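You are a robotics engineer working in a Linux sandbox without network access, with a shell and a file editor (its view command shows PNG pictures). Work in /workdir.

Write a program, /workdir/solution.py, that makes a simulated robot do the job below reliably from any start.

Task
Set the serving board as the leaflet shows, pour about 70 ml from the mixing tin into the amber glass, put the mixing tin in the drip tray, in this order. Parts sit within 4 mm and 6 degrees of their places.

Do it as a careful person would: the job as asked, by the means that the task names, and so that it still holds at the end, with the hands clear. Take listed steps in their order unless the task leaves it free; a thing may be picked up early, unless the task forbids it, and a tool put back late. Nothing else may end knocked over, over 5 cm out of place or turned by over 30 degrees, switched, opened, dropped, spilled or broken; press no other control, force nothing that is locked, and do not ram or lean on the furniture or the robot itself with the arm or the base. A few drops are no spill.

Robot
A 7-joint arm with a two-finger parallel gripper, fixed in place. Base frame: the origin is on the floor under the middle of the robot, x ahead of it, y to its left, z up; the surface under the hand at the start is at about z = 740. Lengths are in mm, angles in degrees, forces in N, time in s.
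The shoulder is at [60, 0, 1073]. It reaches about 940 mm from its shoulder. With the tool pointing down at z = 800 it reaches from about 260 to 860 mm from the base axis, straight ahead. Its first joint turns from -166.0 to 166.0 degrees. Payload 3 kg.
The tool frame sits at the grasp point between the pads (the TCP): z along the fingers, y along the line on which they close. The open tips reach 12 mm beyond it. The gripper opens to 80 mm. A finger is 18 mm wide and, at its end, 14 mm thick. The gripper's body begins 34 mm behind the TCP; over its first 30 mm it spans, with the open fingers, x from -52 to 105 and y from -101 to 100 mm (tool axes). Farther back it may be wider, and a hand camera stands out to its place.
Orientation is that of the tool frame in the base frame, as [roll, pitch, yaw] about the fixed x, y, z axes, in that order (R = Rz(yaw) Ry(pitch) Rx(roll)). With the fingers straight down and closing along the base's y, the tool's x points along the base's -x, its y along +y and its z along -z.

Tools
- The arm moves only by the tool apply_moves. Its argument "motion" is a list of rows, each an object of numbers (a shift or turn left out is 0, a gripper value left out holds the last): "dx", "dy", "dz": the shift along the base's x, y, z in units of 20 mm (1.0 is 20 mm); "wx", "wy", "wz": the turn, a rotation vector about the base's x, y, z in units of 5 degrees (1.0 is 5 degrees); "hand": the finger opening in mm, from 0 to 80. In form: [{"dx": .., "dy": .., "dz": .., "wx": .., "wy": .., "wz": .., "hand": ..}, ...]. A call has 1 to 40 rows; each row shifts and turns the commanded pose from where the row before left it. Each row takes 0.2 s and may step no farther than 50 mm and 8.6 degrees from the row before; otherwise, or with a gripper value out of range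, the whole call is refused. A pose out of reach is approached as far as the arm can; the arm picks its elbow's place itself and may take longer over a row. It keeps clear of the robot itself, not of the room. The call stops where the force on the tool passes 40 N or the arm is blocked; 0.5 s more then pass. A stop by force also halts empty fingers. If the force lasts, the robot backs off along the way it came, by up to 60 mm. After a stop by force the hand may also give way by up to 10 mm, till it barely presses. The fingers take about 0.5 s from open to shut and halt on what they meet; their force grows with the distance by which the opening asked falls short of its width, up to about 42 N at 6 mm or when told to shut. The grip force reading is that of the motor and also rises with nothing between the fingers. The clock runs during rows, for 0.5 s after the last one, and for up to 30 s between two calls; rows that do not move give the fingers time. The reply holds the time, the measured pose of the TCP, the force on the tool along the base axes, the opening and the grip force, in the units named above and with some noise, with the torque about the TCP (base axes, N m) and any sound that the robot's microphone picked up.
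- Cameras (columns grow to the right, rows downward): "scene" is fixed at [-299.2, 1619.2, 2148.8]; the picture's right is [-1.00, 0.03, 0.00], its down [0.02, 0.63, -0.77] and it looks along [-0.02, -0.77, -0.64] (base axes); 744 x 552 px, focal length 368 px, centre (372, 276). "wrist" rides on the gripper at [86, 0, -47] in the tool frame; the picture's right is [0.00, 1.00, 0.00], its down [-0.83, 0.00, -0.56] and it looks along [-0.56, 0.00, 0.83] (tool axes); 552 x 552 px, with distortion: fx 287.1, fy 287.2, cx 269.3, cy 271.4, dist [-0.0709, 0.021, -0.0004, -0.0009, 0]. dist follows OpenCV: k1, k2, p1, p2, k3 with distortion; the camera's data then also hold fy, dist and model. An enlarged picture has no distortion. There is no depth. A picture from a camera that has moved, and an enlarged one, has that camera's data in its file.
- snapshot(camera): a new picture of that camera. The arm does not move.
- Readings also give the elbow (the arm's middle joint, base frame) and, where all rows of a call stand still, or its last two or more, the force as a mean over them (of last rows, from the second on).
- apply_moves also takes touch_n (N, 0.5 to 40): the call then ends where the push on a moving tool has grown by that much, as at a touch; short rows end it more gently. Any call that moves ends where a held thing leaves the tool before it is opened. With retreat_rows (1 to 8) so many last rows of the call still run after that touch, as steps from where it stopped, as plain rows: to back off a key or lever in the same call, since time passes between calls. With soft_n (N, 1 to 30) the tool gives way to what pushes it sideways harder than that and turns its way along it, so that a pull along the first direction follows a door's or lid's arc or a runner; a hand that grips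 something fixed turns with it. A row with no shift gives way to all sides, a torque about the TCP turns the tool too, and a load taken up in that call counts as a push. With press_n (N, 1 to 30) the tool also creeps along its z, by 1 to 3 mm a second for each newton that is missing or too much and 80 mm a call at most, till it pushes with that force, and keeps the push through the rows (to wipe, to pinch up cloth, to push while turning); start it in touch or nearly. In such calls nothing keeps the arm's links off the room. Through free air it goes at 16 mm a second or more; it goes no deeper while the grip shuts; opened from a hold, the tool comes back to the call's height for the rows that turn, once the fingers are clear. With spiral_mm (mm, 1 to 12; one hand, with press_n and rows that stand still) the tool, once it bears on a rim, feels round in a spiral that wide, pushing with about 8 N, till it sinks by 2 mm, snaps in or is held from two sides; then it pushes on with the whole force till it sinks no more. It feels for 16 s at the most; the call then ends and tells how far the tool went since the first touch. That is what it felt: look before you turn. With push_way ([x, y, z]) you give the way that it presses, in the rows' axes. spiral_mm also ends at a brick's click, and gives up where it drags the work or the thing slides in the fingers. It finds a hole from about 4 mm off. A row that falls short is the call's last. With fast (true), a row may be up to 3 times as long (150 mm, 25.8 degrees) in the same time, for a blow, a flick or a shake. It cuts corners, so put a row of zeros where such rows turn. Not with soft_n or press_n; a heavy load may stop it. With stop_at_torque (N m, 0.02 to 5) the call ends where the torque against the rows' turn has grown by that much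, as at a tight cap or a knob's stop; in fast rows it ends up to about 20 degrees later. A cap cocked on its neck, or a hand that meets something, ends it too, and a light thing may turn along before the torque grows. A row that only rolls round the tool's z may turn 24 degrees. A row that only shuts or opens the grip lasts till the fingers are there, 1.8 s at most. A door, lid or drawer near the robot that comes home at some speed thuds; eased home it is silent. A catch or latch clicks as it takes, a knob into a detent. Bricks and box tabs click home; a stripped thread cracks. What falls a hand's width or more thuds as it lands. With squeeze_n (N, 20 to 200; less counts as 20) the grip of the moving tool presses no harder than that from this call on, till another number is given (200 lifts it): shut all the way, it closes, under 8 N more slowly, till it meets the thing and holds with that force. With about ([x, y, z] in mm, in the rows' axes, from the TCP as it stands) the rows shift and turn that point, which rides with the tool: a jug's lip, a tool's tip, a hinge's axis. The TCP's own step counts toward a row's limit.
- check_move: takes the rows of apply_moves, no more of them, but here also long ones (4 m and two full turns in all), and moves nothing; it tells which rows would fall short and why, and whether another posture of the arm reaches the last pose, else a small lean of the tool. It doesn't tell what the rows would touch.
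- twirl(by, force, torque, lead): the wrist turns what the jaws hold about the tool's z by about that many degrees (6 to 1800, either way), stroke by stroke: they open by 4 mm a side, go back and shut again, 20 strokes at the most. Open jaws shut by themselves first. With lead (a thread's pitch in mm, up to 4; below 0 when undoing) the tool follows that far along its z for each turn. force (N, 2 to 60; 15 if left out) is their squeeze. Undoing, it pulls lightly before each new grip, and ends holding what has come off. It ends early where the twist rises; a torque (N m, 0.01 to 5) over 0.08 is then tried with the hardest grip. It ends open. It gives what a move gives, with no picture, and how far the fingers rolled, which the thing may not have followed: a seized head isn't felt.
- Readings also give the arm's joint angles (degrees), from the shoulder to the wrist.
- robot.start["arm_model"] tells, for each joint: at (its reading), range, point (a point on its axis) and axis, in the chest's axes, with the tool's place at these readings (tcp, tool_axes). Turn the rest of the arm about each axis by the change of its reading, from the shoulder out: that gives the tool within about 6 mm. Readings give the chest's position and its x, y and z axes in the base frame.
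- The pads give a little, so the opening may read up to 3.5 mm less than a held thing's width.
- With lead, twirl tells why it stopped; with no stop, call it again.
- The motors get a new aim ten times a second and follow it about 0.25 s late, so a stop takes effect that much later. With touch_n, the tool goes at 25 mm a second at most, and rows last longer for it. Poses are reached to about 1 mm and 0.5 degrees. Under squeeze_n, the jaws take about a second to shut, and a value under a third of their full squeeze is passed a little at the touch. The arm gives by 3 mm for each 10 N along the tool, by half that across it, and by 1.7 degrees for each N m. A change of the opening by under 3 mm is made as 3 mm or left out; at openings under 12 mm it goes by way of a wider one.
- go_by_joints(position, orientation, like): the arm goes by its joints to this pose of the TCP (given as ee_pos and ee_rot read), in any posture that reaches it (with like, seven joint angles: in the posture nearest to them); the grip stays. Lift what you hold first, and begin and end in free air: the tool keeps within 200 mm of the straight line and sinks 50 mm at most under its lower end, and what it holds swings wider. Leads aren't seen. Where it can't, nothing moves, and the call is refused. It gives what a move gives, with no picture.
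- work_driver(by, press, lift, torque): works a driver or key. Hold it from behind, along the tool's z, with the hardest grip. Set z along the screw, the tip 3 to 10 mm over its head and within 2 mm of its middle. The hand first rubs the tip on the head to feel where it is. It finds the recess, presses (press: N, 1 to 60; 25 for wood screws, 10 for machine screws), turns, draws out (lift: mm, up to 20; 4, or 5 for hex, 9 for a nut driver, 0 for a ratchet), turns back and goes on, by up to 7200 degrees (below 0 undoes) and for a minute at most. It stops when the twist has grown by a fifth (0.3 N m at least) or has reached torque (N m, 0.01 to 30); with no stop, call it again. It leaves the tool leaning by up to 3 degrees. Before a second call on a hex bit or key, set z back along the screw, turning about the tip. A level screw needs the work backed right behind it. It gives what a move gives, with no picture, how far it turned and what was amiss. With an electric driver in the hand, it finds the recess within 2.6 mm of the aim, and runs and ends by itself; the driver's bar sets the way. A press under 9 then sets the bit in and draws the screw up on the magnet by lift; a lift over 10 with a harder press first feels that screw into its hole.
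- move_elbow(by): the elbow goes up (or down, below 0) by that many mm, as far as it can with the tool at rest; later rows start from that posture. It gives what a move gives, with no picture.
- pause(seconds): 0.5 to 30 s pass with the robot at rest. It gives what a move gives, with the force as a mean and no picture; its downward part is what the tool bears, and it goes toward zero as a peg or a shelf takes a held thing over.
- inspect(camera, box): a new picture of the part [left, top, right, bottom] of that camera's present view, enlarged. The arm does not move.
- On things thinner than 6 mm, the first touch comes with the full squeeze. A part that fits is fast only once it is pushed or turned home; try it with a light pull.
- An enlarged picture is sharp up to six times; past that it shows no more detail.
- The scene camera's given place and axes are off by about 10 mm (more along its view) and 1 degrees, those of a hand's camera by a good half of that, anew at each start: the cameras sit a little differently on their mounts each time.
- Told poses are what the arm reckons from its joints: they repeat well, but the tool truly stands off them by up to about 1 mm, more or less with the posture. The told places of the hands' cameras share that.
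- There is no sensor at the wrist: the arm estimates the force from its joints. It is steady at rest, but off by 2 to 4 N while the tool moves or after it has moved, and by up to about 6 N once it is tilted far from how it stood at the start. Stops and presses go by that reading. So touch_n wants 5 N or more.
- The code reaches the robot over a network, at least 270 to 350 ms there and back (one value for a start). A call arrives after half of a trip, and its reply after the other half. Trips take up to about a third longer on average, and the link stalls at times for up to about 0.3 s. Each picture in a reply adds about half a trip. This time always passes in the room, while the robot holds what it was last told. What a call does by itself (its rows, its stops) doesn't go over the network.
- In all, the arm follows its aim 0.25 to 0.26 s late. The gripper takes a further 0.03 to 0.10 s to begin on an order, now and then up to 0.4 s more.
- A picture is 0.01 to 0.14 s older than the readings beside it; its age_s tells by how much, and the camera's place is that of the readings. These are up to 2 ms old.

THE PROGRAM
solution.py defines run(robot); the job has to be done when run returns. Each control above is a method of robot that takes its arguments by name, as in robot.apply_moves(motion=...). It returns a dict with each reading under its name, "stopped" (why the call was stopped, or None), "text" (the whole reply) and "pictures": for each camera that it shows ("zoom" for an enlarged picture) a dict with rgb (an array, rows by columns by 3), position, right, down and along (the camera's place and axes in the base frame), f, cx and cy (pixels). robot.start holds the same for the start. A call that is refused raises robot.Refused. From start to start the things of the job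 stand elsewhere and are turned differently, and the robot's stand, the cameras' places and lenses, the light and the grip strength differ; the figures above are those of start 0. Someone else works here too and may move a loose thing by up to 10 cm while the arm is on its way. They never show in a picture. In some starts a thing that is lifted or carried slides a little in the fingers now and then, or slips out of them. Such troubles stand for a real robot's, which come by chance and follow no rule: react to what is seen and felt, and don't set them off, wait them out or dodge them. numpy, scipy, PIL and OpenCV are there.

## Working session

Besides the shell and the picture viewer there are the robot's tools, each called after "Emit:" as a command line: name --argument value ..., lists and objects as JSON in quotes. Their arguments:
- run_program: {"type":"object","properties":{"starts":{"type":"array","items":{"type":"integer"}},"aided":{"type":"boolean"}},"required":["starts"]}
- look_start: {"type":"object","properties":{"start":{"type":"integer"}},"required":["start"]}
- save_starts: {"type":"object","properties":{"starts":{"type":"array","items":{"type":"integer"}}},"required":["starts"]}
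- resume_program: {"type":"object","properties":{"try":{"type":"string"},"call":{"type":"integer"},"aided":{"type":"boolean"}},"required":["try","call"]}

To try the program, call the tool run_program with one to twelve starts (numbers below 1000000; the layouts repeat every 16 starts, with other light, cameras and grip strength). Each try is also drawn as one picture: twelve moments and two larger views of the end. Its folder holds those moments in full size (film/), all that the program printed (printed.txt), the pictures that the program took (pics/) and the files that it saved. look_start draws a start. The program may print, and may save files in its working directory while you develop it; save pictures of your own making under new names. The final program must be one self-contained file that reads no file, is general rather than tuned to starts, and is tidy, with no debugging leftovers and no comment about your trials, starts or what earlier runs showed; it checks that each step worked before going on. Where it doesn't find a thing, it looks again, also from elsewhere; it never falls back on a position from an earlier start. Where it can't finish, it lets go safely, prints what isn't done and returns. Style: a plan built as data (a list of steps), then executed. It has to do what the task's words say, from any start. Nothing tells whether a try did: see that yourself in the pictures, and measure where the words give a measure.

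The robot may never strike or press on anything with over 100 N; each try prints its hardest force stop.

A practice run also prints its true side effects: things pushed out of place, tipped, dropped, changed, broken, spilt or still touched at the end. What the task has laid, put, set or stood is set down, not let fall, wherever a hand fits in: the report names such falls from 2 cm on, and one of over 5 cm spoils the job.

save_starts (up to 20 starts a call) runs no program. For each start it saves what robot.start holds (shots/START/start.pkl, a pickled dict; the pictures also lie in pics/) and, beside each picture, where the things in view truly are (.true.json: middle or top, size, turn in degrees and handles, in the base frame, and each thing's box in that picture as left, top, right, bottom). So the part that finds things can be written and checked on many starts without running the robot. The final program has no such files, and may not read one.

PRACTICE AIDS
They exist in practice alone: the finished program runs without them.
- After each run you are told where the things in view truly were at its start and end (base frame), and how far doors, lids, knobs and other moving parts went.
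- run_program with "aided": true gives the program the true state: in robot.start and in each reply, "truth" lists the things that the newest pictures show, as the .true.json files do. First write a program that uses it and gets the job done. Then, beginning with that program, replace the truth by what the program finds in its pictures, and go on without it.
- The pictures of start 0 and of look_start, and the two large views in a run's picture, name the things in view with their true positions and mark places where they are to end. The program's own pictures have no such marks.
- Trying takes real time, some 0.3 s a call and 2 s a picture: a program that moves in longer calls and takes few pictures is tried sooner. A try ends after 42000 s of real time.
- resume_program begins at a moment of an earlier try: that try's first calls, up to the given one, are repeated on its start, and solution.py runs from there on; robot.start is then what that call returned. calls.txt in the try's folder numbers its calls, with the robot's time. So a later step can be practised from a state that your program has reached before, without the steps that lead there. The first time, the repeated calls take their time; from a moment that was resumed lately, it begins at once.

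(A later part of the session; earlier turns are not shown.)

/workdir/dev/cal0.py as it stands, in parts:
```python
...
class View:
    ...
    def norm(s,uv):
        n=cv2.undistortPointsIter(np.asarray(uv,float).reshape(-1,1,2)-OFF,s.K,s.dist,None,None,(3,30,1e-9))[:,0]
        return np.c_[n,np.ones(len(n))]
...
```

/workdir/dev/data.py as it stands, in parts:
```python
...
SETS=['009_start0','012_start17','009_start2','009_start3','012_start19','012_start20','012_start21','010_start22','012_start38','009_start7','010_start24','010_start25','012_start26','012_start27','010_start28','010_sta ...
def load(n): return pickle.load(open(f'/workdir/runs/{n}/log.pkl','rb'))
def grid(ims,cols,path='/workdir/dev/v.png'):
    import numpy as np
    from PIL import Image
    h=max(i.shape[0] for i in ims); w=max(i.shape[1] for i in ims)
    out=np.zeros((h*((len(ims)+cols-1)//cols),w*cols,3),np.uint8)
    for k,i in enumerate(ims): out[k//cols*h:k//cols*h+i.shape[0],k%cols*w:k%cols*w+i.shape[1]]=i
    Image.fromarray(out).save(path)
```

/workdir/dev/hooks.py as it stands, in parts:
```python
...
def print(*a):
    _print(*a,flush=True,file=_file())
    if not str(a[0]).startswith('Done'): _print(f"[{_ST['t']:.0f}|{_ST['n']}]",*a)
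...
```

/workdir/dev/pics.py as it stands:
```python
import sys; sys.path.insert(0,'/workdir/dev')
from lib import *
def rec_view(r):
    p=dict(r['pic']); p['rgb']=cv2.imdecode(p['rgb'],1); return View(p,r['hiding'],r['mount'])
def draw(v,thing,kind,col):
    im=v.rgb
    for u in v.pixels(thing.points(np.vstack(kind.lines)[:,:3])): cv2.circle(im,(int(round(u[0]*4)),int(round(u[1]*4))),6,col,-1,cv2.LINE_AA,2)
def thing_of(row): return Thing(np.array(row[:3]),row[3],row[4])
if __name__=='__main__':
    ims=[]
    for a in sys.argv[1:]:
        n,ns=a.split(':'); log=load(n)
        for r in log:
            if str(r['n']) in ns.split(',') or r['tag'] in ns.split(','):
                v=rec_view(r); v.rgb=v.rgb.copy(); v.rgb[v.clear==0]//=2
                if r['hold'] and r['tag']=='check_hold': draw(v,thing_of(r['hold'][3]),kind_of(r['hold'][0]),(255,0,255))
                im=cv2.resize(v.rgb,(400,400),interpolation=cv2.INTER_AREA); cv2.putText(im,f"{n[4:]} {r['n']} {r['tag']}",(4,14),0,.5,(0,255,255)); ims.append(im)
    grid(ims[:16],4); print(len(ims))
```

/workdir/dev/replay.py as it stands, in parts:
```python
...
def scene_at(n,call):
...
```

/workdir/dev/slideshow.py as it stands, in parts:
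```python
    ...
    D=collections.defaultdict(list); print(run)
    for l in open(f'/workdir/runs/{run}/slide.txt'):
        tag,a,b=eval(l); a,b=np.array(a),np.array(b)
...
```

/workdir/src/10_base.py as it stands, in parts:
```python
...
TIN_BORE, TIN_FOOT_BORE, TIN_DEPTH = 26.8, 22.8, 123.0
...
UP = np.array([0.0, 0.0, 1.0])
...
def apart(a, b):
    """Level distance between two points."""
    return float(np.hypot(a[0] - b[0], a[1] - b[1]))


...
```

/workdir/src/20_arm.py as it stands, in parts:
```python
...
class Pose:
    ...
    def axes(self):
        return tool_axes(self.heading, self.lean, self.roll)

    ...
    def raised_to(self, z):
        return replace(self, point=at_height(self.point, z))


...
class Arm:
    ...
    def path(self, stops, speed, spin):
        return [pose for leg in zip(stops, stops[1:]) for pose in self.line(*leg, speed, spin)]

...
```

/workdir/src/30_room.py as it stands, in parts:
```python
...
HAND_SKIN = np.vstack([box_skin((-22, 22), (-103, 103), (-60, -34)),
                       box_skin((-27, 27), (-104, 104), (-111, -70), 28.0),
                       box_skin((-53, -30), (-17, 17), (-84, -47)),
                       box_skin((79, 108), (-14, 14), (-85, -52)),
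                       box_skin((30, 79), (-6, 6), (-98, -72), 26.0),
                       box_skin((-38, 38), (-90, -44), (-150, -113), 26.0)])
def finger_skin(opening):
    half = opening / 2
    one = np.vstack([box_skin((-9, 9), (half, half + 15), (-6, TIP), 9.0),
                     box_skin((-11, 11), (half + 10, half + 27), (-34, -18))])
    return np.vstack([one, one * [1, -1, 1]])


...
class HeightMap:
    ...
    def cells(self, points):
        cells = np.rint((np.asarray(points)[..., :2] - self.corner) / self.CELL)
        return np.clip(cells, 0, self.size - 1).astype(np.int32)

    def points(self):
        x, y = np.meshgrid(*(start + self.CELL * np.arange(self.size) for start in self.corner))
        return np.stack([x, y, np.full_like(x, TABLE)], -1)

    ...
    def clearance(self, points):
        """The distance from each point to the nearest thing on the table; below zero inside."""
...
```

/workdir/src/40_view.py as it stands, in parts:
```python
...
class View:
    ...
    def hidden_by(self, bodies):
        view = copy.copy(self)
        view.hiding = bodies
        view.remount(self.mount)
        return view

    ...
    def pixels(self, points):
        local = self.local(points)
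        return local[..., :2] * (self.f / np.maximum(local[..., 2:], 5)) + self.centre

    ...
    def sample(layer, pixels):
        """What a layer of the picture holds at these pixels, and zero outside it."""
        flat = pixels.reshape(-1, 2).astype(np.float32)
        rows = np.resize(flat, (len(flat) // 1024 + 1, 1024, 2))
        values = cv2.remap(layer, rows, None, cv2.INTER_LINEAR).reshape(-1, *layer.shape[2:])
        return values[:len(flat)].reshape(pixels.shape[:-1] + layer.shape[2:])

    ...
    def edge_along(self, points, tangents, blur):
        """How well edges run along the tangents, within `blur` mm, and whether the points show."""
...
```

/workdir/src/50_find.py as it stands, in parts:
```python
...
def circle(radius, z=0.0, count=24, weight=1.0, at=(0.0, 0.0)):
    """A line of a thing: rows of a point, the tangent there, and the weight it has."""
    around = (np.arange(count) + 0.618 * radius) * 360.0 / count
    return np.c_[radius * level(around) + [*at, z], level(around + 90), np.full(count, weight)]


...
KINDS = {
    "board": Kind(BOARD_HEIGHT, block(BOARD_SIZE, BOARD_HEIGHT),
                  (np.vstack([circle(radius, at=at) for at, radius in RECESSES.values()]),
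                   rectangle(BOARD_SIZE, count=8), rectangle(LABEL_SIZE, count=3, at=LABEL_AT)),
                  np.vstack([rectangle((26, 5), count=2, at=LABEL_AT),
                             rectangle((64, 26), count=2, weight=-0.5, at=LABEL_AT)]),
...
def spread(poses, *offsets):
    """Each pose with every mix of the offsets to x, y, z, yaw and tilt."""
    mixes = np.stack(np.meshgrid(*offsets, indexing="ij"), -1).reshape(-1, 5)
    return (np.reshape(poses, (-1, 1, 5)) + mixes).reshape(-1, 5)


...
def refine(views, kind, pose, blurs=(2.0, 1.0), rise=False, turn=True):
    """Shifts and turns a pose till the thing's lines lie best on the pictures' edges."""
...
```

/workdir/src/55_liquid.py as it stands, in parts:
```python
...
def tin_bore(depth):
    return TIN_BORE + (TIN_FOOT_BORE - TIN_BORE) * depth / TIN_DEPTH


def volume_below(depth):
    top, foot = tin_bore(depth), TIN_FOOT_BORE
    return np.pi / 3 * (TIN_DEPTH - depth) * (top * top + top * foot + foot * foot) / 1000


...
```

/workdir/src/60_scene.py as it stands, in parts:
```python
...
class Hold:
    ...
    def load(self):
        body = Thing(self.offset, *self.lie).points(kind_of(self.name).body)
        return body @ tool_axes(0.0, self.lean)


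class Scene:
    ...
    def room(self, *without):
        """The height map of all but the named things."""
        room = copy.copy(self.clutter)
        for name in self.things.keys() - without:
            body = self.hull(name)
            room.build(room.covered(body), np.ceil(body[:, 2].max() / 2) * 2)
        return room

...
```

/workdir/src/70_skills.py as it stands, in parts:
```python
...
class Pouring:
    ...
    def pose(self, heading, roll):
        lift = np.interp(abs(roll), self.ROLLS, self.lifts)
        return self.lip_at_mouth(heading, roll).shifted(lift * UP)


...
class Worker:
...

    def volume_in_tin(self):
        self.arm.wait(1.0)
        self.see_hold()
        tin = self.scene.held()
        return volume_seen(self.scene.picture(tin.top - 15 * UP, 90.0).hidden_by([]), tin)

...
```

```bash
cd /workdir && cat > /tmp/b2.py <<'E'
import sys; sys.path.insert(0,'/workdir/dev')
from replay import *
w=scene_at('030_start45',459); s=w.scene; p=w.arm.pose.raised_to(811.); print(p, w.arm.reading['joint angles'])
T=[r for r in load('030_start45') if r['n']<=459][-1]['truth']
allT={}
for r in load('030_start45'):
    if r['n']<=459:
        for t in r['truth']: allT[t['name']]=t
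skin=p.point+np.vstack([HAND_SKIN,finger_skin(78)])@p.axes.T
for k,t in allT.items():
    if 'centre' in t: print(k,t['centre'],t['size'],t.get('foot_top_z'),'d %.0f'%np.linalg.norm(skin-t['centre'],axis=1).min())
print('low',skin[skin[:,2].argmin()],'clear',s.room('mixing tin').clearance(skin).min())
E
python /tmp/b2.py; sed -n '/\[774/,/\[940/p' runs/030_start45/trace.txt | cut -c1-150 | grep -v -E "examine|confirm mix|Trouble" | head -30
```

```text
Pose(point=array([507.4, 387. , 811. ]), heading=np.float64(158.9120496779263), lean=np.float64(70.01972670168377), roll=np.float64(-0.07116054621374825)) [26.1, 51.8, -1.2, 77.1, 45.9, 107.2, 35.6]
serving board [334.0, 556.0, 752.0] [260.0, 105.0, 24.0] [740.0, 764.0] d 222
amber glass [356.0, 551.0, 822.0] [58.0, 58.0, 140.0] [752.0, 892.0] d 191
soda glass [279.0, 613.0, 822.0] [58.0, 58.0, 140.0] [752.0, 892.0] d 290
ice block [279.0, 614.0, 836.0] [29.0, 29.0, 29.0] [822.0, 851.0] d 291
cone strainer [356.0, 550.0, 884.0] [59.0, 58.0, 45.0] [862.0, 907.0] d 203
garnish lime [412.0, 504.0, 764.0] [52.0, 52.0, 23.0] [752.0, 775.0] d 129
mixing tin [475.0, 399.0, 803.0] [56.0, 56.0, 125.0] [740.0, 865.0] d 45
ice tray [118.0, 663.0, 744.0] [125.0, 185.0, 9.0] [740.0, 749.0] d 458
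strainer rest [382.0, 311.0, 760.0] [66.0, 66.0, 40.0] [740.0, 780.0] d 109
leaflet [565.0, 799.0, 873.0] [420.0, 193.0, 265.0] [740.0, 1005.0] d 326
shipping label [692.0, 338.0, 815.0] [76.0, 100.0, 0.0] [814.0, 816.0] d 75
bitters box [566.0, 276.0, 756.0] [32.0, 78.0, 32.0] [740.0, 772.0] d 57
drip tray [592.0, 469.0, 746.0] [110.0, 110.0, 12.0] [740.0, 752.0] d 57
whiskey stones box [488.0, 198.0, 753.0] [48.0, 70.0, 27.0] [740.0, 767.0] d 95
low [559.4 348.8 777.3] clear 26.35992498225433
   [774|448] stopped: in row 13: the force on the tool changed by as much  [-0.7, 0.5, 2.9] [355.7, 550.5, 907.3]
   [774|448] release [355.7 550.5 906.4]  err [-0.3  0.5 -0.1] yaw 11 tilt 0 j [60. 25. -1.]
   [780|452] confirm strainer 1.22 [356.2 550.4 906.8 155.2   0. ]  err [0.2 0.4 0.2] yaw 11 tilt 0
   [780|452] confirm strainer 1.23 [356.2 550.5 906.5 155.2   0. ]  err [0.2 0.5 0. ] yaw 11 tilt 0
Done: the strainer on the amber glass.
   [780|452] take mixing tin [ 4.  0. 55.] lean 70 turn 115 lie (0.0, 0.0)
   [795|460] stopped: in row 20: the force on the tool changed by as much  [-0.7, -3.5, 2.3] [507.6, 387.7, 811.0]
   [798|461] take mixing tin [ 4.  0. 55.] lean 70 turn 115 lie (0.0, 0.0)
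   [812|471] stopped: in row 20: the force on the tool changed by as much  [-1.4, -2.5, 1.7] [508.0, 386.8, 811.7]
   [816|472] take mixing tin [ 4.  0. 55.] lean 70 turn 115 lie (0.0, 0.0)
   [830|482] stopped: in row 21: the force on the tool changed by as much  [-0.6, -2.6, 2.6] [509.0, 387.3, 812.1]
   [833|483] take mixing tin [ 4.  0. 55.] lean 70 turn 115 lie (0.0, 0.0)
   [848|493] stopped: in row 20: the force on the tool changed by as much  [-1.3, -3.4, 1.1] [507.2, 387.9, 811.4]
   [851|494] take mixing tin [ 4.  0. 55.] lean 70 turn 115 lie (0.0, 0.0)
   [866|504] stopped: in row 20: the force on the tool changed by as much  [-0.8, -2.3, 1.5] [507.4, 386.8, 811.7]
   [869|505] take mixing tin [ 4.  0. 55.] lean 70 turn 115 lie (0.0, 0.0)
   [892|522] hold True [ 4.  0. 55.] 70.0 op 52.1 21.9 top [474.9 399.8 910.6]  err [-0.1 -0.2  0.1] yaw -15 tilt 0
   [894|524] hold True [ 4.  0. 55.] 70.0 op 52.1 21.8 top [475.2 400.  910.4]  err [ 0.2 -0.  -0.1] yaw -15 tilt 0
   [894|525] volume 104.7
   [894|525] tip turn 90 -1 68.0 82.6
   [909|529] hold True [ 4.  0. 55.] 70.0 op 52.1 21.8 top [371.9 566.1 948. ]  err [ 0.4 -0.5  0.5] yaw -16 tilt 62
   [923|533] hold True [ 4.  0. 55.] 70.0 op 52.0 21.8 top [ 382.6  577.  1037.1]  err [ 0.6  0.  -0.4] yaw -15 tilt 0
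   [923|534] volume 33.6
Poured 71 ml.
Done: 70 ml in the amber glass.
   [932|538] hold True [ 4.  0. 55.] 70.0 op 52.0 21.8 top [ 592.8  468.9 1029.7]  err [ 0.8 -0.1  0.2] yaw -16 tilt 0
   [940|542] stopped: in row 14: the force on the tool changed by as much  [-1.6, -2.5, 1.7] [594.3, 466.1, 817.5]
```

```bash
cd /workdir && cat >> /tmp/b2.py <<'E'
h=s.room().heights; im=cv2.applyColorMap(np.clip((h-735)*1.5,0,255).astype(np.uint8),cv2.COLORMAP_JET); im[h==0]=40; im[(h==0)&s.table]=90
for q in skin: 
    c=s.clutter.cells(q); im[c[1],c[0]]=(255,255,255) if q[2]<822 else (160,160,160)
c=s.clutter.cells(np.array([560,380.])); a=cv2.resize(im[c[1]-140:c[1]+140,c[0]-140:c[0]+140][::-1],(700,700),interpolation=cv2.INTER_NEAREST)
log=load('030_start45'); V=[rec_view(dict(r,mount=s.mount)) for r in log if r['tag']=='survey']
P=s.clutter.points()[c[1]-140:c[1]+140,c[0]-140:c[0]+140][::-1]+75*UP
v=min(V,key=lambda v:apart(v.eye,(692,338))); b=cv2.resize(v.sample(v.rgb,v.pixels(P)),(700,700))[...,::-1].copy()
for q in skin[skin[:,2]<822]: u=(s.clutter.cells(q)-c+140)*2.5; cv2.circle(b,(int(u[0]),700-int(u[1])),2,(255,0,255),-1)
cv2.imwrite('/workdir/dev/v.png',np.hstack([a,b]))
E
python /tmp/b2.py >/dev/null; ls runs/030_start45/film | head -20
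```

```text
00_0s.png
01_41s.png
02_80s.png
03_119s.png
04_174s.png
05_220s.png
06_310s.png
07_392s.png
08_565s.png
09_774s.png
10_859s.png
11_976s.png
```

View /workdir/dev/v.png

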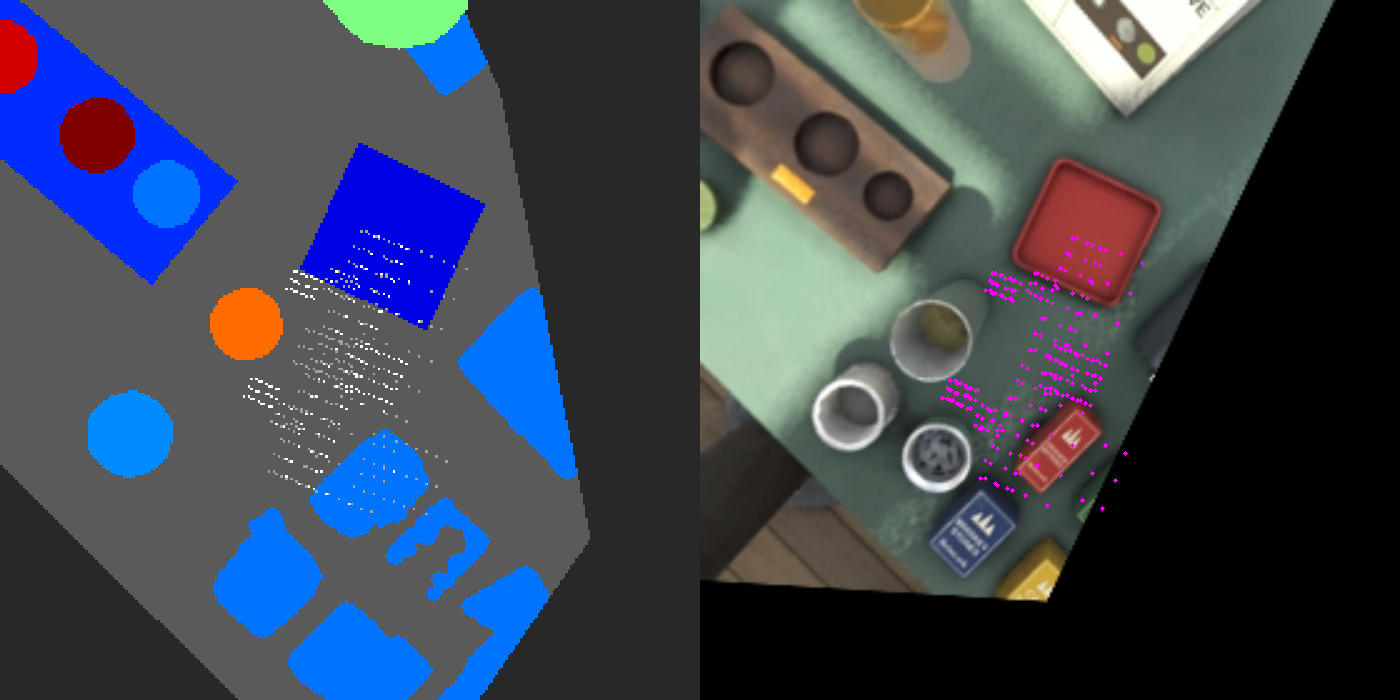

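```bash
cd /workdir && cat > dev/vol1.py <<'E'
import sys; sys.path.insert(0,'/workdir/dev')
from pics import *
runs=[n for n in sorted(os.listdir('/workdir/runs')) if n[:3] in ('017','030')]
def vcases():
    for n in runs:
        if not os.path.exists(f'/workdir/runs/{n}/log.pkl'): continue
        for r in load(n):
            if r['tag']=='volume_in_tin': yield n,r,rec_view(r).hidden_by([]),thing_of(r['hold'][3])
def curves(view,tin):
    tin = refine([view], KINDS["mixing tin"], tin.row, (1.0, 0.5, 0.25), rise=True, turn=False)
    yellow = cv2.GaussianBlur(view.logs[..., :2].mean(2) - view.logs[..., 2], (0, 0), 1.0); grey=cv2.GaussianBlur(view.logs.mean(2), (0, 0), 1.0)
    depths, aside, out = np.arange(20.0, TIN_DEPTH, 0.5), np.arange(-5.0, 5.1, 0.5), []
    offsets, ring = spread(np.zeros(5), aside, aside, 0, 0, 0)[:, None, :3], circle(1.0, count=48)
    for depth in depths:
        points = tin.points([0, 0, -depth]) + offsets + tin_bore(depth) * ring[:, :3]
        share = (tin.top[2] - view.eye[2]) / (points[..., 2:] - view.eye[2])
        at_mouth = view.eye + share * (points - view.eye) - tin.top
        edge, shown = view.edge_along(points, ring[:, 3:6], 0.35)
        shown = shown * (np.linalg.norm(at_mouth, axis=-1) < TIN_BORE - 0.7)
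        d=lambda L:np.subtract(*(view.sample(L, view.pixels(points + way * ring[:, :3])) for way in (-0.6, 0.6)))
        out.append([(f*shown).sum(1)/(0.7 * shown.sum(1) + 0.3 * len(ring)) for f in (edge,np.clip(d(yellow)/.15,-1,1),np.clip(-d(grey)/.15,-1,1))])
    return depths,np.array(out)
if __name__=='__main__':
    ims=[]
    for n,r,v,t in vcases():
        d,C=curves(v,t); o=f"{n} {r['n']}"
        for w in ((1,1,0),(1,0,0),(1,.7,.5)):
            s=np.einsum('k,dko->do',w,C).max(1); b=s.argmax(); o+=' | %.0f ml %.2f rival %.2f'%(volume_below(d[b]),s[b],s[abs(d-d[b])>5].max())
        print(o)
        if n[:3]=='030' and volume_below(d[b])<60:
            im=cv2.resize(v.rgb,(400,400),interpolation=cv2.INTER_AREA); cv2.putText(im,f"{n[4:]} {r['n']}",(4,14),0,.5,(0,255,255)); ims.append(im)
    grid(ims[:12],4)
E
python dev/vol1.py
```

```text
017_start0 371 | 105 ml 1.83 rival 1.00 | 105 ml 0.95 rival 0.51 | 106 ml 1.28 rival 0.87
017_start0 381 | 33 ml 1.52 rival 0.95 | 33 ml 0.94 rival 0.67 | 33 ml 1.80 rival 1.02
017_start1 342 | 105 ml 1.84 rival 0.91 | 105 ml 0.92 rival 0.44 | 105 ml 1.24 rival 0.76
017_start1 351 | 32 ml 1.62 rival 0.88 | 32 ml 0.98 rival 0.55 | 32 ml 1.90 rival 1.02
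017_start21 371 | 106 ml 1.85 rival 1.00 | 105 ml 0.96 rival 0.49 | 106 ml 1.20 rival 0.87
017_start21 380 | 33 ml 1.69 rival 0.97 | 33 ml 0.93 rival 0.61 | 33 ml 1.92 rival 1.05
017_start27 331 | 105 ml 1.97 rival 1.05 | 106 ml 0.97 rival 0.59 | 106 ml 1.36 rival 0.95
017_start27 340 | 34 ml 1.81 rival 1.17 | 34 ml 1.05 rival 0.72 | 34 ml 2.07 rival 1.21
017_start3 339 | 105 ml 1.90 rival 1.04 | 105 ml 0.91 rival 0.62 | 106 ml 1.37 rival 0.93
017_start3 348 | 34 ml 1.91 rival 1.19 | 34 ml 1.06 rival 0.82 | 34 ml 2.15 rival 1.36
017_start7 324 | 105 ml 1.76 rival 0.95 | 105 ml 0.86 rival 0.51 | 105 ml 1.24 rival 0.93
017_start7 333 | 31 ml 1.77 rival 1.00 | 31 ml 1.01 rival 0.62 | 31 ml 2.04 rival 1.17
030_start34 394 | 105 ml 1.96 rival 1.05 | 105 ml 0.96 rival 0.62 | 104 ml 1.33 rival 0.91
030_start34 403 | 34 ml 1.77 rival 1.09 | 34 ml 1.02 rival 0.67 | 34 ml 2.04 rival 1.13
030_start36 391 | 106 ml 1.79 rival 0.99 | 105 ml 0.92 rival 0.55 | 105 ml 1.23 rival 0.85
030_start36 400 | 34 ml 1.69 rival 1.07 | 34 ml 0.96 rival 0.65 | 34 ml 1.94 rival 1.09
030_start40 442 | 105 ml 1.79 rival 1.02 | 105 ml 0.86 rival 0.57 | 105 ml 1.31 rival 0.93
030_start40 451 | 35 ml 1.69 rival 1.04 | 35 ml 1.05 rival 0.66 | 35 ml 1.99 rival 1.35
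030_start41 747 | 104 ml 2.04 rival 0.91 | 104 ml 1.04 rival 0.49 | 105 ml 1.25 rival 0.71
030_start41 756 | 30 ml 1.63 rival 1.04 | 30 ml 0.93 rival 0.60 | 30 ml 1.83 rival 1.09
030_start42 1173 | 104 ml 1.86 rival 1.03 | 105 ml 0.90 rival 0.58 | 104 ml 1.55 rival 0.96
030_start42 1182 | 34 ml 1.92 rival 1.48 | 34 ml 1.04 rival 0.80 | 34 ml 2.16 rival 1.76
030_start43 515 | 105 ml 1.67 rival 0.89 | 106 ml 0.80 rival 0.50 | 105 ml 1.18 rival 0.86
030_start43 524 | 23 ml 0.47 rival 0.46 | 24 ml 1.05 rival 0.65 | 23 ml 1.13 rival 0.62
030_start43 564 | 2 ml 0.52 rival 0.46 | 25 ml 1.03 rival 0.66 | 24 ml 0.98 rival 0.57
030_start43 604 | 3 ml 0.63 rival 0.50 | 25 ml 1.05 rival 0.77 | 24 ml 0.97 rival 0.58
030_start43 645 | 29 ml 1.57 rival 0.92 | 29 ml 1.00 rival 0.60 | 29 ml 1.90 rival 1.11
030_start45 525 | 105 ml 1.84 rival 1.00 | 105 ml 0.89 rival 0.60 | 105 ml 1.52 rival 1.02
030_start45 534 | 34 ml 1.73 rival 1.23 | 34 ml 1.00 rival 0.67 | 34 ml 1.98 rival 1.42
030_start46 919 | 104 ml 1.91 rival 0.94 | 104 ml 0.99 rival 0.51 | 104 ml 1.28 rival 0.71
030_start46 941 | 105 ml 1.95 rival 1.05 | 105 ml 1.00 rival 0.55 | 105 ml 1.35 rival 0.93
030_start46 950 | 34 ml 1.60 rival 1.07 | 34 ml 1.03 rival 0.70 | 34 ml 1.93 rival 1.15
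030_start47 1324 | 105 ml 1.99 rival 1.10 | 105 ml 1.03 rival 0.62 | 105 ml 1.34 rival 0.92
030_start47 1333 | 36 ml 1.62 rival 1.12 | 36 ml 1.05 rival 0.77 | 36 ml 1.95 rival 1.13
```

View /workdir/dev/v.png

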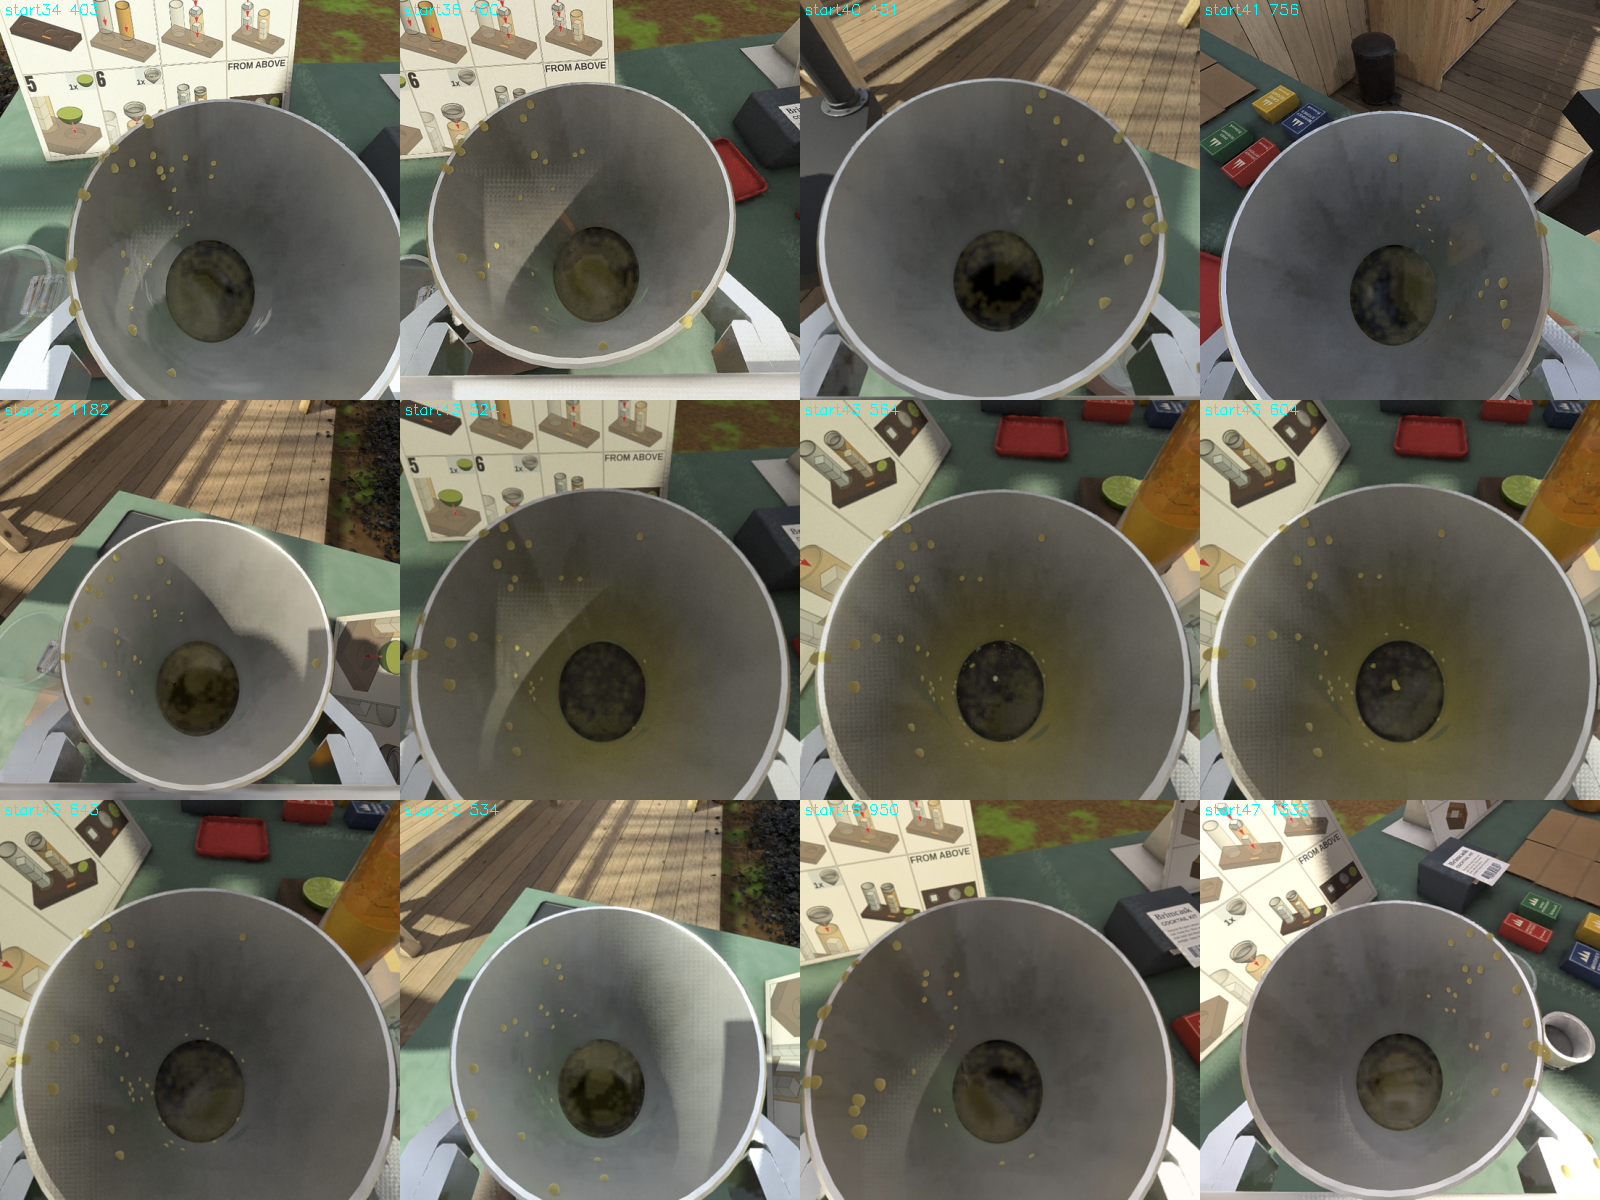

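```bash
cd /workdir && wc -l src/*.py && cat src/10_base.py src/20_arm.py
```

```text
   93 src/10_base.py
  269 src/20_arm.py
   94 src/30_room.py
  160 src/40_view.py
  225 src/50_find.py
   47 src/55_liquid.py
  306 src/60_scene.py
  515 src/70_skills.py
   81 src/80_plan.py
 1790 total
"""Sets the serving board, pours a measure from the mixing tin and puts the tin in the drip tray.

Lengths are in mm, angles in degrees and volumes in ml, all in the robot's base frame.
"""
import contextlib
import copy
import itertools
from dataclasses import dataclass, replace

import cv2
import numpy as np
from scipy.optimize import brentq, least_squares
from scipy.spatial.transform import Rotation

# ---------------------------------------------------------------------------------------------
# The parts
# ---------------------------------------------------------------------------------------------

TABLE = 740.0
BOARD_SIZE, BOARD_HEIGHT, RECESS_DEPTH = (260.0, 105.0), 24.0, 12.0
RECESSES = {"end recess": ((-80.0, 10.0), 29.8),
            "middle recess": ((20.0, 10.0), 29.8),
            "small recess": ((93.0, 10.0), 22.9)}
LABEL_AT, LABEL_SIZE = (20.0, -37.5), (40.0, 14.0)
ICE_TRAY_SIZE, ICE_TRAY_HEIGHT = (125.0, 185.0), 9.0
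DRIP_TRAY_SIZE, DRIP_TRAY_HEIGHT = (110.0, 110.0), 12.0
TRAY_FLOOR = 4.0
ICE, ICE_ROUNDING = 29.0, 2.5
# Round things are given by their radii and heights.
GLASS, GLASS_BORE, GLASS_HEIGHT, GLASS_FLOOR = 28.9, 25.85, 140.0, 12.0
TIN, TIN_FOOT, TIN_HEIGHT = 27.9, 24.0, 125.0
TIN_BORE, TIN_FOOT_BORE, TIN_DEPTH = 26.8, 22.8, 123.0
LIME, LIME_HEIGHT = 26.0, 23.5
STRAINER, STRAINER_HEIGHT, STRAINER_BAND = 29.1, 45.0, 14.5
REST, REST_BORE, REST_HEIGHT = 30.7, 26.0, 38.7

UP = np.array([0.0, 0.0, 1.0])


class Trouble(Exception):
    """A step cannot be carried on as planned."""


class Missing(Trouble):
    """A thing is not where it was thought to be."""


def level(azimuth):
    """Level unit vectors toward the given azimuths."""
    a = np.radians(azimuth)
    return np.stack([np.cos(a), np.sin(a), np.zeros_like(a)], -1)


def azimuth_of(vector):
    vector = np.asarray(vector)
    return np.degrees(np.arctan2(vector[..., 1], vector[..., 0]))


def wrap(angle, period=360.0):
    return (angle + period / 2) % period - period / 2


def apart(a, b):
    """Level distance between two points."""
    return float(np.hypot(a[0] - b[0], a[1] - b[1]))


def at_height(point, z):
    return np.array([point[0], point[1], z], float)


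def turned(yaw, tilt):
    """The axes of things that are turned by `yaw` and tilted that way by `tilt`."""
    yaw, tilt = np.broadcast_arrays(np.asarray(yaw, float), np.radians(tilt))
    ahead, cos, sin = level(yaw), np.cos(tilt)[..., None], np.sin(tilt)[..., None]
    return np.stack([ahead * cos - UP * sin, level(yaw + 90), ahead * sin + UP * cos], -2)


@dataclass
class Thing:
    """Where a thing is: the middle of its top face or rim, its turn and its tilt."""
    top: np.ndarray
    yaw: float = 0.0
    tilt: float = 0.0
    score: float = 0.0

    @property
    def row(self):
        return np.r_[self.top, self.yaw, self.tilt]

    def points(self, offsets):
        """Points given in the thing's own axes."""
        return self.top + np.asarray(offsets, float) @ turned(self.yaw, self.tilt)
# ---------------------------------------------------------------------------------------------
# The arm
# ---------------------------------------------------------------------------------------------

TIP, PAD_HALF_WIDTH = 12.0, 9.0
TRAVEL_HEIGHT, SKEW = 1050.0, 16.0
CAMERA_AT, CAMERA_LEAN = np.array([85.6, 0.1, -46.7]), 34.2
CAMERA_AXES = Rotation.from_euler("zy", [90.0, -CAMERA_LEAN], degrees=True).as_matrix()
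MAST, MAST_BERTH = np.array([-150.0, 180.0]), 150.0
# Balls that hold the forearm: their places from the wrist along its two axes, and their radii.
FOREARM = np.array([(0, 0, 70), (-70, 0, 70), (-140, 0, 70), (-210, 10, 75), (-290, 0, 80),
                    (-380, 0, 80), (0, 80, 64), (-70, 85, 58), (-140, 75, 58)], float)


def tool_axes(heading, lean, roll=0.0):
    """Tool frames. From pointing down with the camera toward `heading`, the tool leans that way
    by `lean`, and then tips to one side, and a little forward, by `roll`."""
    heading, lean, roll = np.broadcast_arrays(heading, lean, roll)
    skew = SKEW * np.sign(roll.ravel())
    tipped = Rotation.from_euler("ZXZ", np.c_[heading.ravel() + skew, roll.ravel(), -skew], True)
    turns = tipped * Rotation.from_euler("Y", -lean.reshape(-1, 1), True)
    return turns.as_matrix().reshape(heading.shape + (3, 3)) * [1, -1, -1]


@dataclass
class Pose:
    point: np.ndarray
    heading: float
    lean: float
    roll: float = 0.0

    @property
    def axes(self):
        return tool_axes(self.heading, self.lean, self.roll)

    def shifted(self, by):
        return replace(self, point=self.point + by)

    def raised_to(self, z):
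        return replace(self, point=at_height(self.point, z))


def pose_of(point, axes):
    roll = np.degrees(np.arcsin(np.clip(-axes[2, 1] / np.cos(np.radians(SKEW)), -1, 1)))
    heading = azimuth_of(axes[:, 1]) - azimuth_of(tool_axes(0.0, 0.0, roll)[:, 1])
    ahead, _, down = axes[:, 2] @ tool_axes(heading, 0.0, roll)
    return Pose(point, heading, np.degrees(np.arctan2(ahead, down)), roll)


def columns_of(poses):
    return map(np.array, zip(*((p.point, p.heading, p.lean, p.roll) for p in poses)))


class Linkage:
    """The arm's joints, to tell beforehand how easily poses are reached."""

    def __init__(self, start):
        model = start["arm_model"]
        chest, turn = np.array(start["chest position"]), np.array(start["chest axes"])
        self.zero, self.range = np.array(model["at"]), np.array(model["range"])
        self.points = chest + np.array(model["point"]) @ turn
        self.axes = np.array(model["axis"]) @ turn
        self.axes /= np.linalg.norm(self.axes, axis=1, keepdims=True)
        self.tcp = chest + np.array(model["tcp"]) @ turn
        self.tool = (np.array(model["tool_axes"]) @ turn).T
        self.shoulder = self.points[0]

    def bearing(self, point):
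        return azimuth_of(point - self.shoulder)

    def unwound(self, point, heading):
        """The heading as a number on the stretch that the last joint can turn through."""
        middle = self.bearing(point) + 180 - self.range[6].mean()
        return middle + wrap(heading - middle)

    def forward(self, angles):
        turn, shift = np.tile(np.eye(3), (len(angles), 1, 1)), np.zeros((len(angles), 3))
        points, axes = [], []
        for point, axis, change in zip(self.points, self.axes, np.radians(angles - self.zero).T):
            points.append(turn @ point + shift)
            axes.append(turn @ axis)
            turn = turn @ Rotation.from_rotvec(change[:, None] * axis).as_matrix()
            shift = points[-1] - turn @ point
        return turn @ self.tcp + shift, turn @ self.tool, np.stack(points, 1), np.stack(axes, 1)

    def at_reach(self, points, reach):
        """The points, brought to the given level distance from the shoulder."""
        outward = (points - self.shoulder) * [1, 1, 0]
        return points - outward + reach * level(azimuth_of(outward))

    def solve(self, points, headings, leans, rolls=0.0):
        """For each pose: the degrees left before a stop or a stretch, points of the forearm, and
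        the joint angles."""
        bearing, near = self.bearing(points), self.at_reach(points, 550.0)
        angles = np.tile([0.0, 15.0, 0.0, 105.0, 0.0, 60.0, 0.0], (len(points), 1))
        angles[:, 0], angles[:, 6] = bearing, bearing + 180 - self.unwound(points, headings)
        for count in range(-2, 20):
            first, second = np.clip([count / 8, count / 6 - 1], 0, 1)
            goal = tool_axes(headings, first * leans, second * rolls)
            tcp, tool, joints, axes = self.forward(angles)
            twist = Rotation.from_matrix(goal @ tool.transpose(0, 2, 1)).as_rotvec()
            error = np.hstack([near + second * (points - near) - tcp, 300 * twist])
            jacobian = np.concatenate([np.cross(axes, tcp[:, None] - joints), 300 * axes], 2)
            jacobian[:, 2] *= 0.3
            normal = jacobian.transpose(0, 2, 1) @ jacobian + 400 * np.eye(6)
            step = np.degrees(jacobian @ np.linalg.solve(normal, error[..., None]))[..., 0]
            step[:, 2] *= 0.3
            angles += step / np.maximum(1, abs(step).max(1, keepdims=True) / 25)
            angles[:, 3] = np.maximum(angles[:, 3], 33)
        forearm = joints[:, 4, None] + FOREARM[:, :2] @ axes[:, 4:6]
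        from_mast = np.linalg.norm(forearm[..., :2] - MAST, axis=2).min(1) - MAST_BERTH
        to_stops = np.minimum(angles - self.range[:, 0], self.range[:, 1] - angles).min(1)
        ease = np.min([to_stops, angles[:, 3] - 36, angles[:, 5], from_mast / 2], 0)
        return np.where(np.linalg.norm(error, axis=1) < 3, ease, -90), forearm, angles

    def ease(self, poses):
        """The least ease of reach among the poses."""
        return self.solve(*columns_of(poses))[0].min()


class Arm:
    """Moves the tool along straight, eased lines and keeps the latest readings."""

    def __init__(self, robot):
        self.robot, self.linkage, self.reading = robot, Linkage(robot.start), robot.start
        self.aim = self.measured()

    def measured(self):
        turn = Rotation.from_euler("xyz", self.reading["ee_rot"], degrees=True)
        return np.array(self.reading["ee_pos"], float), turn.as_matrix()

    @property
    def pose(self):
        return pose_of(*self.aim)

    @property
    def point(self):
        return self.measured()[0]

    @property
    def opening(self):
        return self.reading["opening"]

    def line(self, start, goal, speed, spin):
        turn = self.linkage.unwound(goal.point, goal.heading)
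        turn -= self.linkage.unwound(start.point, start.heading)
        way, tip, roll = goal.point - start.point, goal.lean - start.lean, goal.roll - start.roll
        seconds = max(np.linalg.norm(way) / speed, np.linalg.norm([turn, tip, roll]) / spin)
        count = max(1, int(np.ceil(seconds * 5 * np.pi / 2)))
        shares = (1 - np.cos(np.pi * np.arange(1, count + 1) / count)) / 2
        return [Pose(start.point + s * way, start.heading + s * turn, start.lean + s * tip,
                     start.roll + s * roll) for s in shares]

    def follow(self, poses, **options):
        """Runs through the poses, one row each. Returns why it stopped early, or None."""
        for first in range(0, len(poses), 40):
            rows, (point, axes) = [], self.aim
            for pose in poses[first:first + 40]:
                turn = Rotation.from_matrix(pose.axes @ axes.T).as_rotvec(degrees=True)
                values = np.r_[(pose.point - point) / 20, turn / 5].tolist()
                rows.append(dict(zip(("dx", "dy", "dz", "wx", "wy", "wz"), values)))
                point, axes = pose.point, pose.axes
            self.reading = self.robot.apply_moves(motion=rows, **options)
            self.aim = point, axes
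            if self.reading["stopped"] or np.linalg.norm(self.point - point) > 5:
                self.aim = self.measured()
                return self.reading["stopped"] or "the arm fell short"
        return None

    def path(self, stops, speed, spin):
        return [pose for leg in zip(stops, stops[1:]) for pose in self.line(*leg, speed, spin)]

    def move(self, *goals, speed=230.0, spin=40.0):
        """Moves through free air, by way of each of the goals."""
        self.run(self.path([self.pose, *goals], speed, spin))

    def run(self, poses):
        stopped = self.follow(poses)
        if stopped:
            raise Trouble(f"a move ended early ({stopped})")

    def route(self, start, goal):
        """Stops for going up, across and down to the goal, so that the hand turns where it has
        room to. Gives the ease of reach along them too."""
        start, end = (p.raised_to(max(TRAVEL_HEIGHT, p.point[2])) for p in (start, goal))
        wanted = min(12.0, self.linkage.ease([start, end]) - 3)
        routes = [[]]
        for reach in (600.0, 520.0):
            first, last = (replace(p, point=self.linkage.at_reach(p.point, reach))
                           for p in (start, end))
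            upright = [replace(p, lean=min(start.lean, goal.lean, key=abs)) for p in (first, last)]
            routes += [[first, last], [*upright, last], [first, *upright]]
        eases = []
        for stops in routes:
            eases.append(self.linkage.ease(self.path([start, *stops, end], 400.0, 70.0)))
            if eases[-1] >= wanted:
                break
        return [start, *routes[int(np.argmax(eases))], end, goal], max(eases)

    def travel(self, goal, **pace):
        """Goes over everything to the goal."""
        self.aim = self.measured()
        self.move(*self.route(self.pose, goal)[0][:-1], **pace)
        self.right_elbow()
        if goal.point[2] < TRAVEL_HEIGHT:
            self.move(goal, **pace)

    def right_elbow(self):
        """Brings the elbow back up where it has strayed to the side."""
        (ease,), _, (angles,) = self.linkage.solve(*columns_of([self.pose]))
        if ease > 0 and abs(self.reading["joint angles"][2] - angles[2]) > 20:
            point, axes = self.aim
            turn = Rotation.from_matrix(axes).as_euler("xyz", degrees=True)
            with contextlib.suppress(self.robot.Refused):
                self.reading = self.robot.go_by_joints(position=point.tolist(), like=angles.tolist(),
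                                                       orientation=turn.tolist())

    def settle(self, goal):
        """Takes out what the arm lags behind its aim."""
        self.move(goal)
        for _ in range(2):
            miss = goal.point - self.point
            if np.hypot(*miss[:2]) < 0.35:
                break
            self.follow([self.pose.shifted(miss)])

    def true_up(self, goal):
        """Rocks the hand a little till its joints, which stick, stop at just the goal's tilt."""
        for allowed in np.linspace(0.05, 0.15, 30):
            here, aim = pose_of(*self.measured()), self.pose
            miss, tip = goal.point - here.point, goal.lean - here.lean
            if max(abs(tip), abs(here.roll)) < allowed and np.hypot(*miss[:2]) < 0.8:
                break
            aim = Pose(aim.point + miss / 3, aim.heading, aim.lean + tip / 3,
                       aim.roll - here.roll / 3)
            if self.follow([replace(aim, lean=aim.lean + 1.5, roll=aim.roll + 1.5), aim]):
                break

    def feel_to(self, goal, step=4.0):
        """Goes straight to the goal's point. Tells whether it touched something on the way."""
        here, way = self.pose, goal.point - self.pose.point
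        shares = np.linspace(0, 1, 2 + int(np.linalg.norm(way) / step))[1:]
        return self.follow([here.shifted(s * way) for s in shares], touch_n=6.0) is not None

    def feel_down(self, z, step=4.0):
        return self.feel_to(self.pose.raised_to(z), step)

    def press_down(self, force, spiral, seconds=1.0):
        rows = [{"dz": 0.0}] * int(seconds * 5)
        self.reading = self.robot.apply_moves(motion=rows, press_n=force, spiral_mm=spiral,
                                              push_way=[0.0, 0.0, -1.0])
        self.aim = self.measured()

    def grip(self, opening, **options):
        self.reading = self.robot.apply_moves(motion=[{"hand": float(opening)}], **options)

    def pinch(self, opening):
        """Shuts the fingers on a soft thing, a little further each time, till they press it."""
        for asked in opening - 0.6 * np.arange(4):
            self.grip(asked + 5)
            self.grip(asked)
            self.wait(0.5)
            if self.reading["gripper_force"] > 1.5:
                break

    def wait(self, seconds):
        self.reading = self.robot.pause(seconds=seconds)
```

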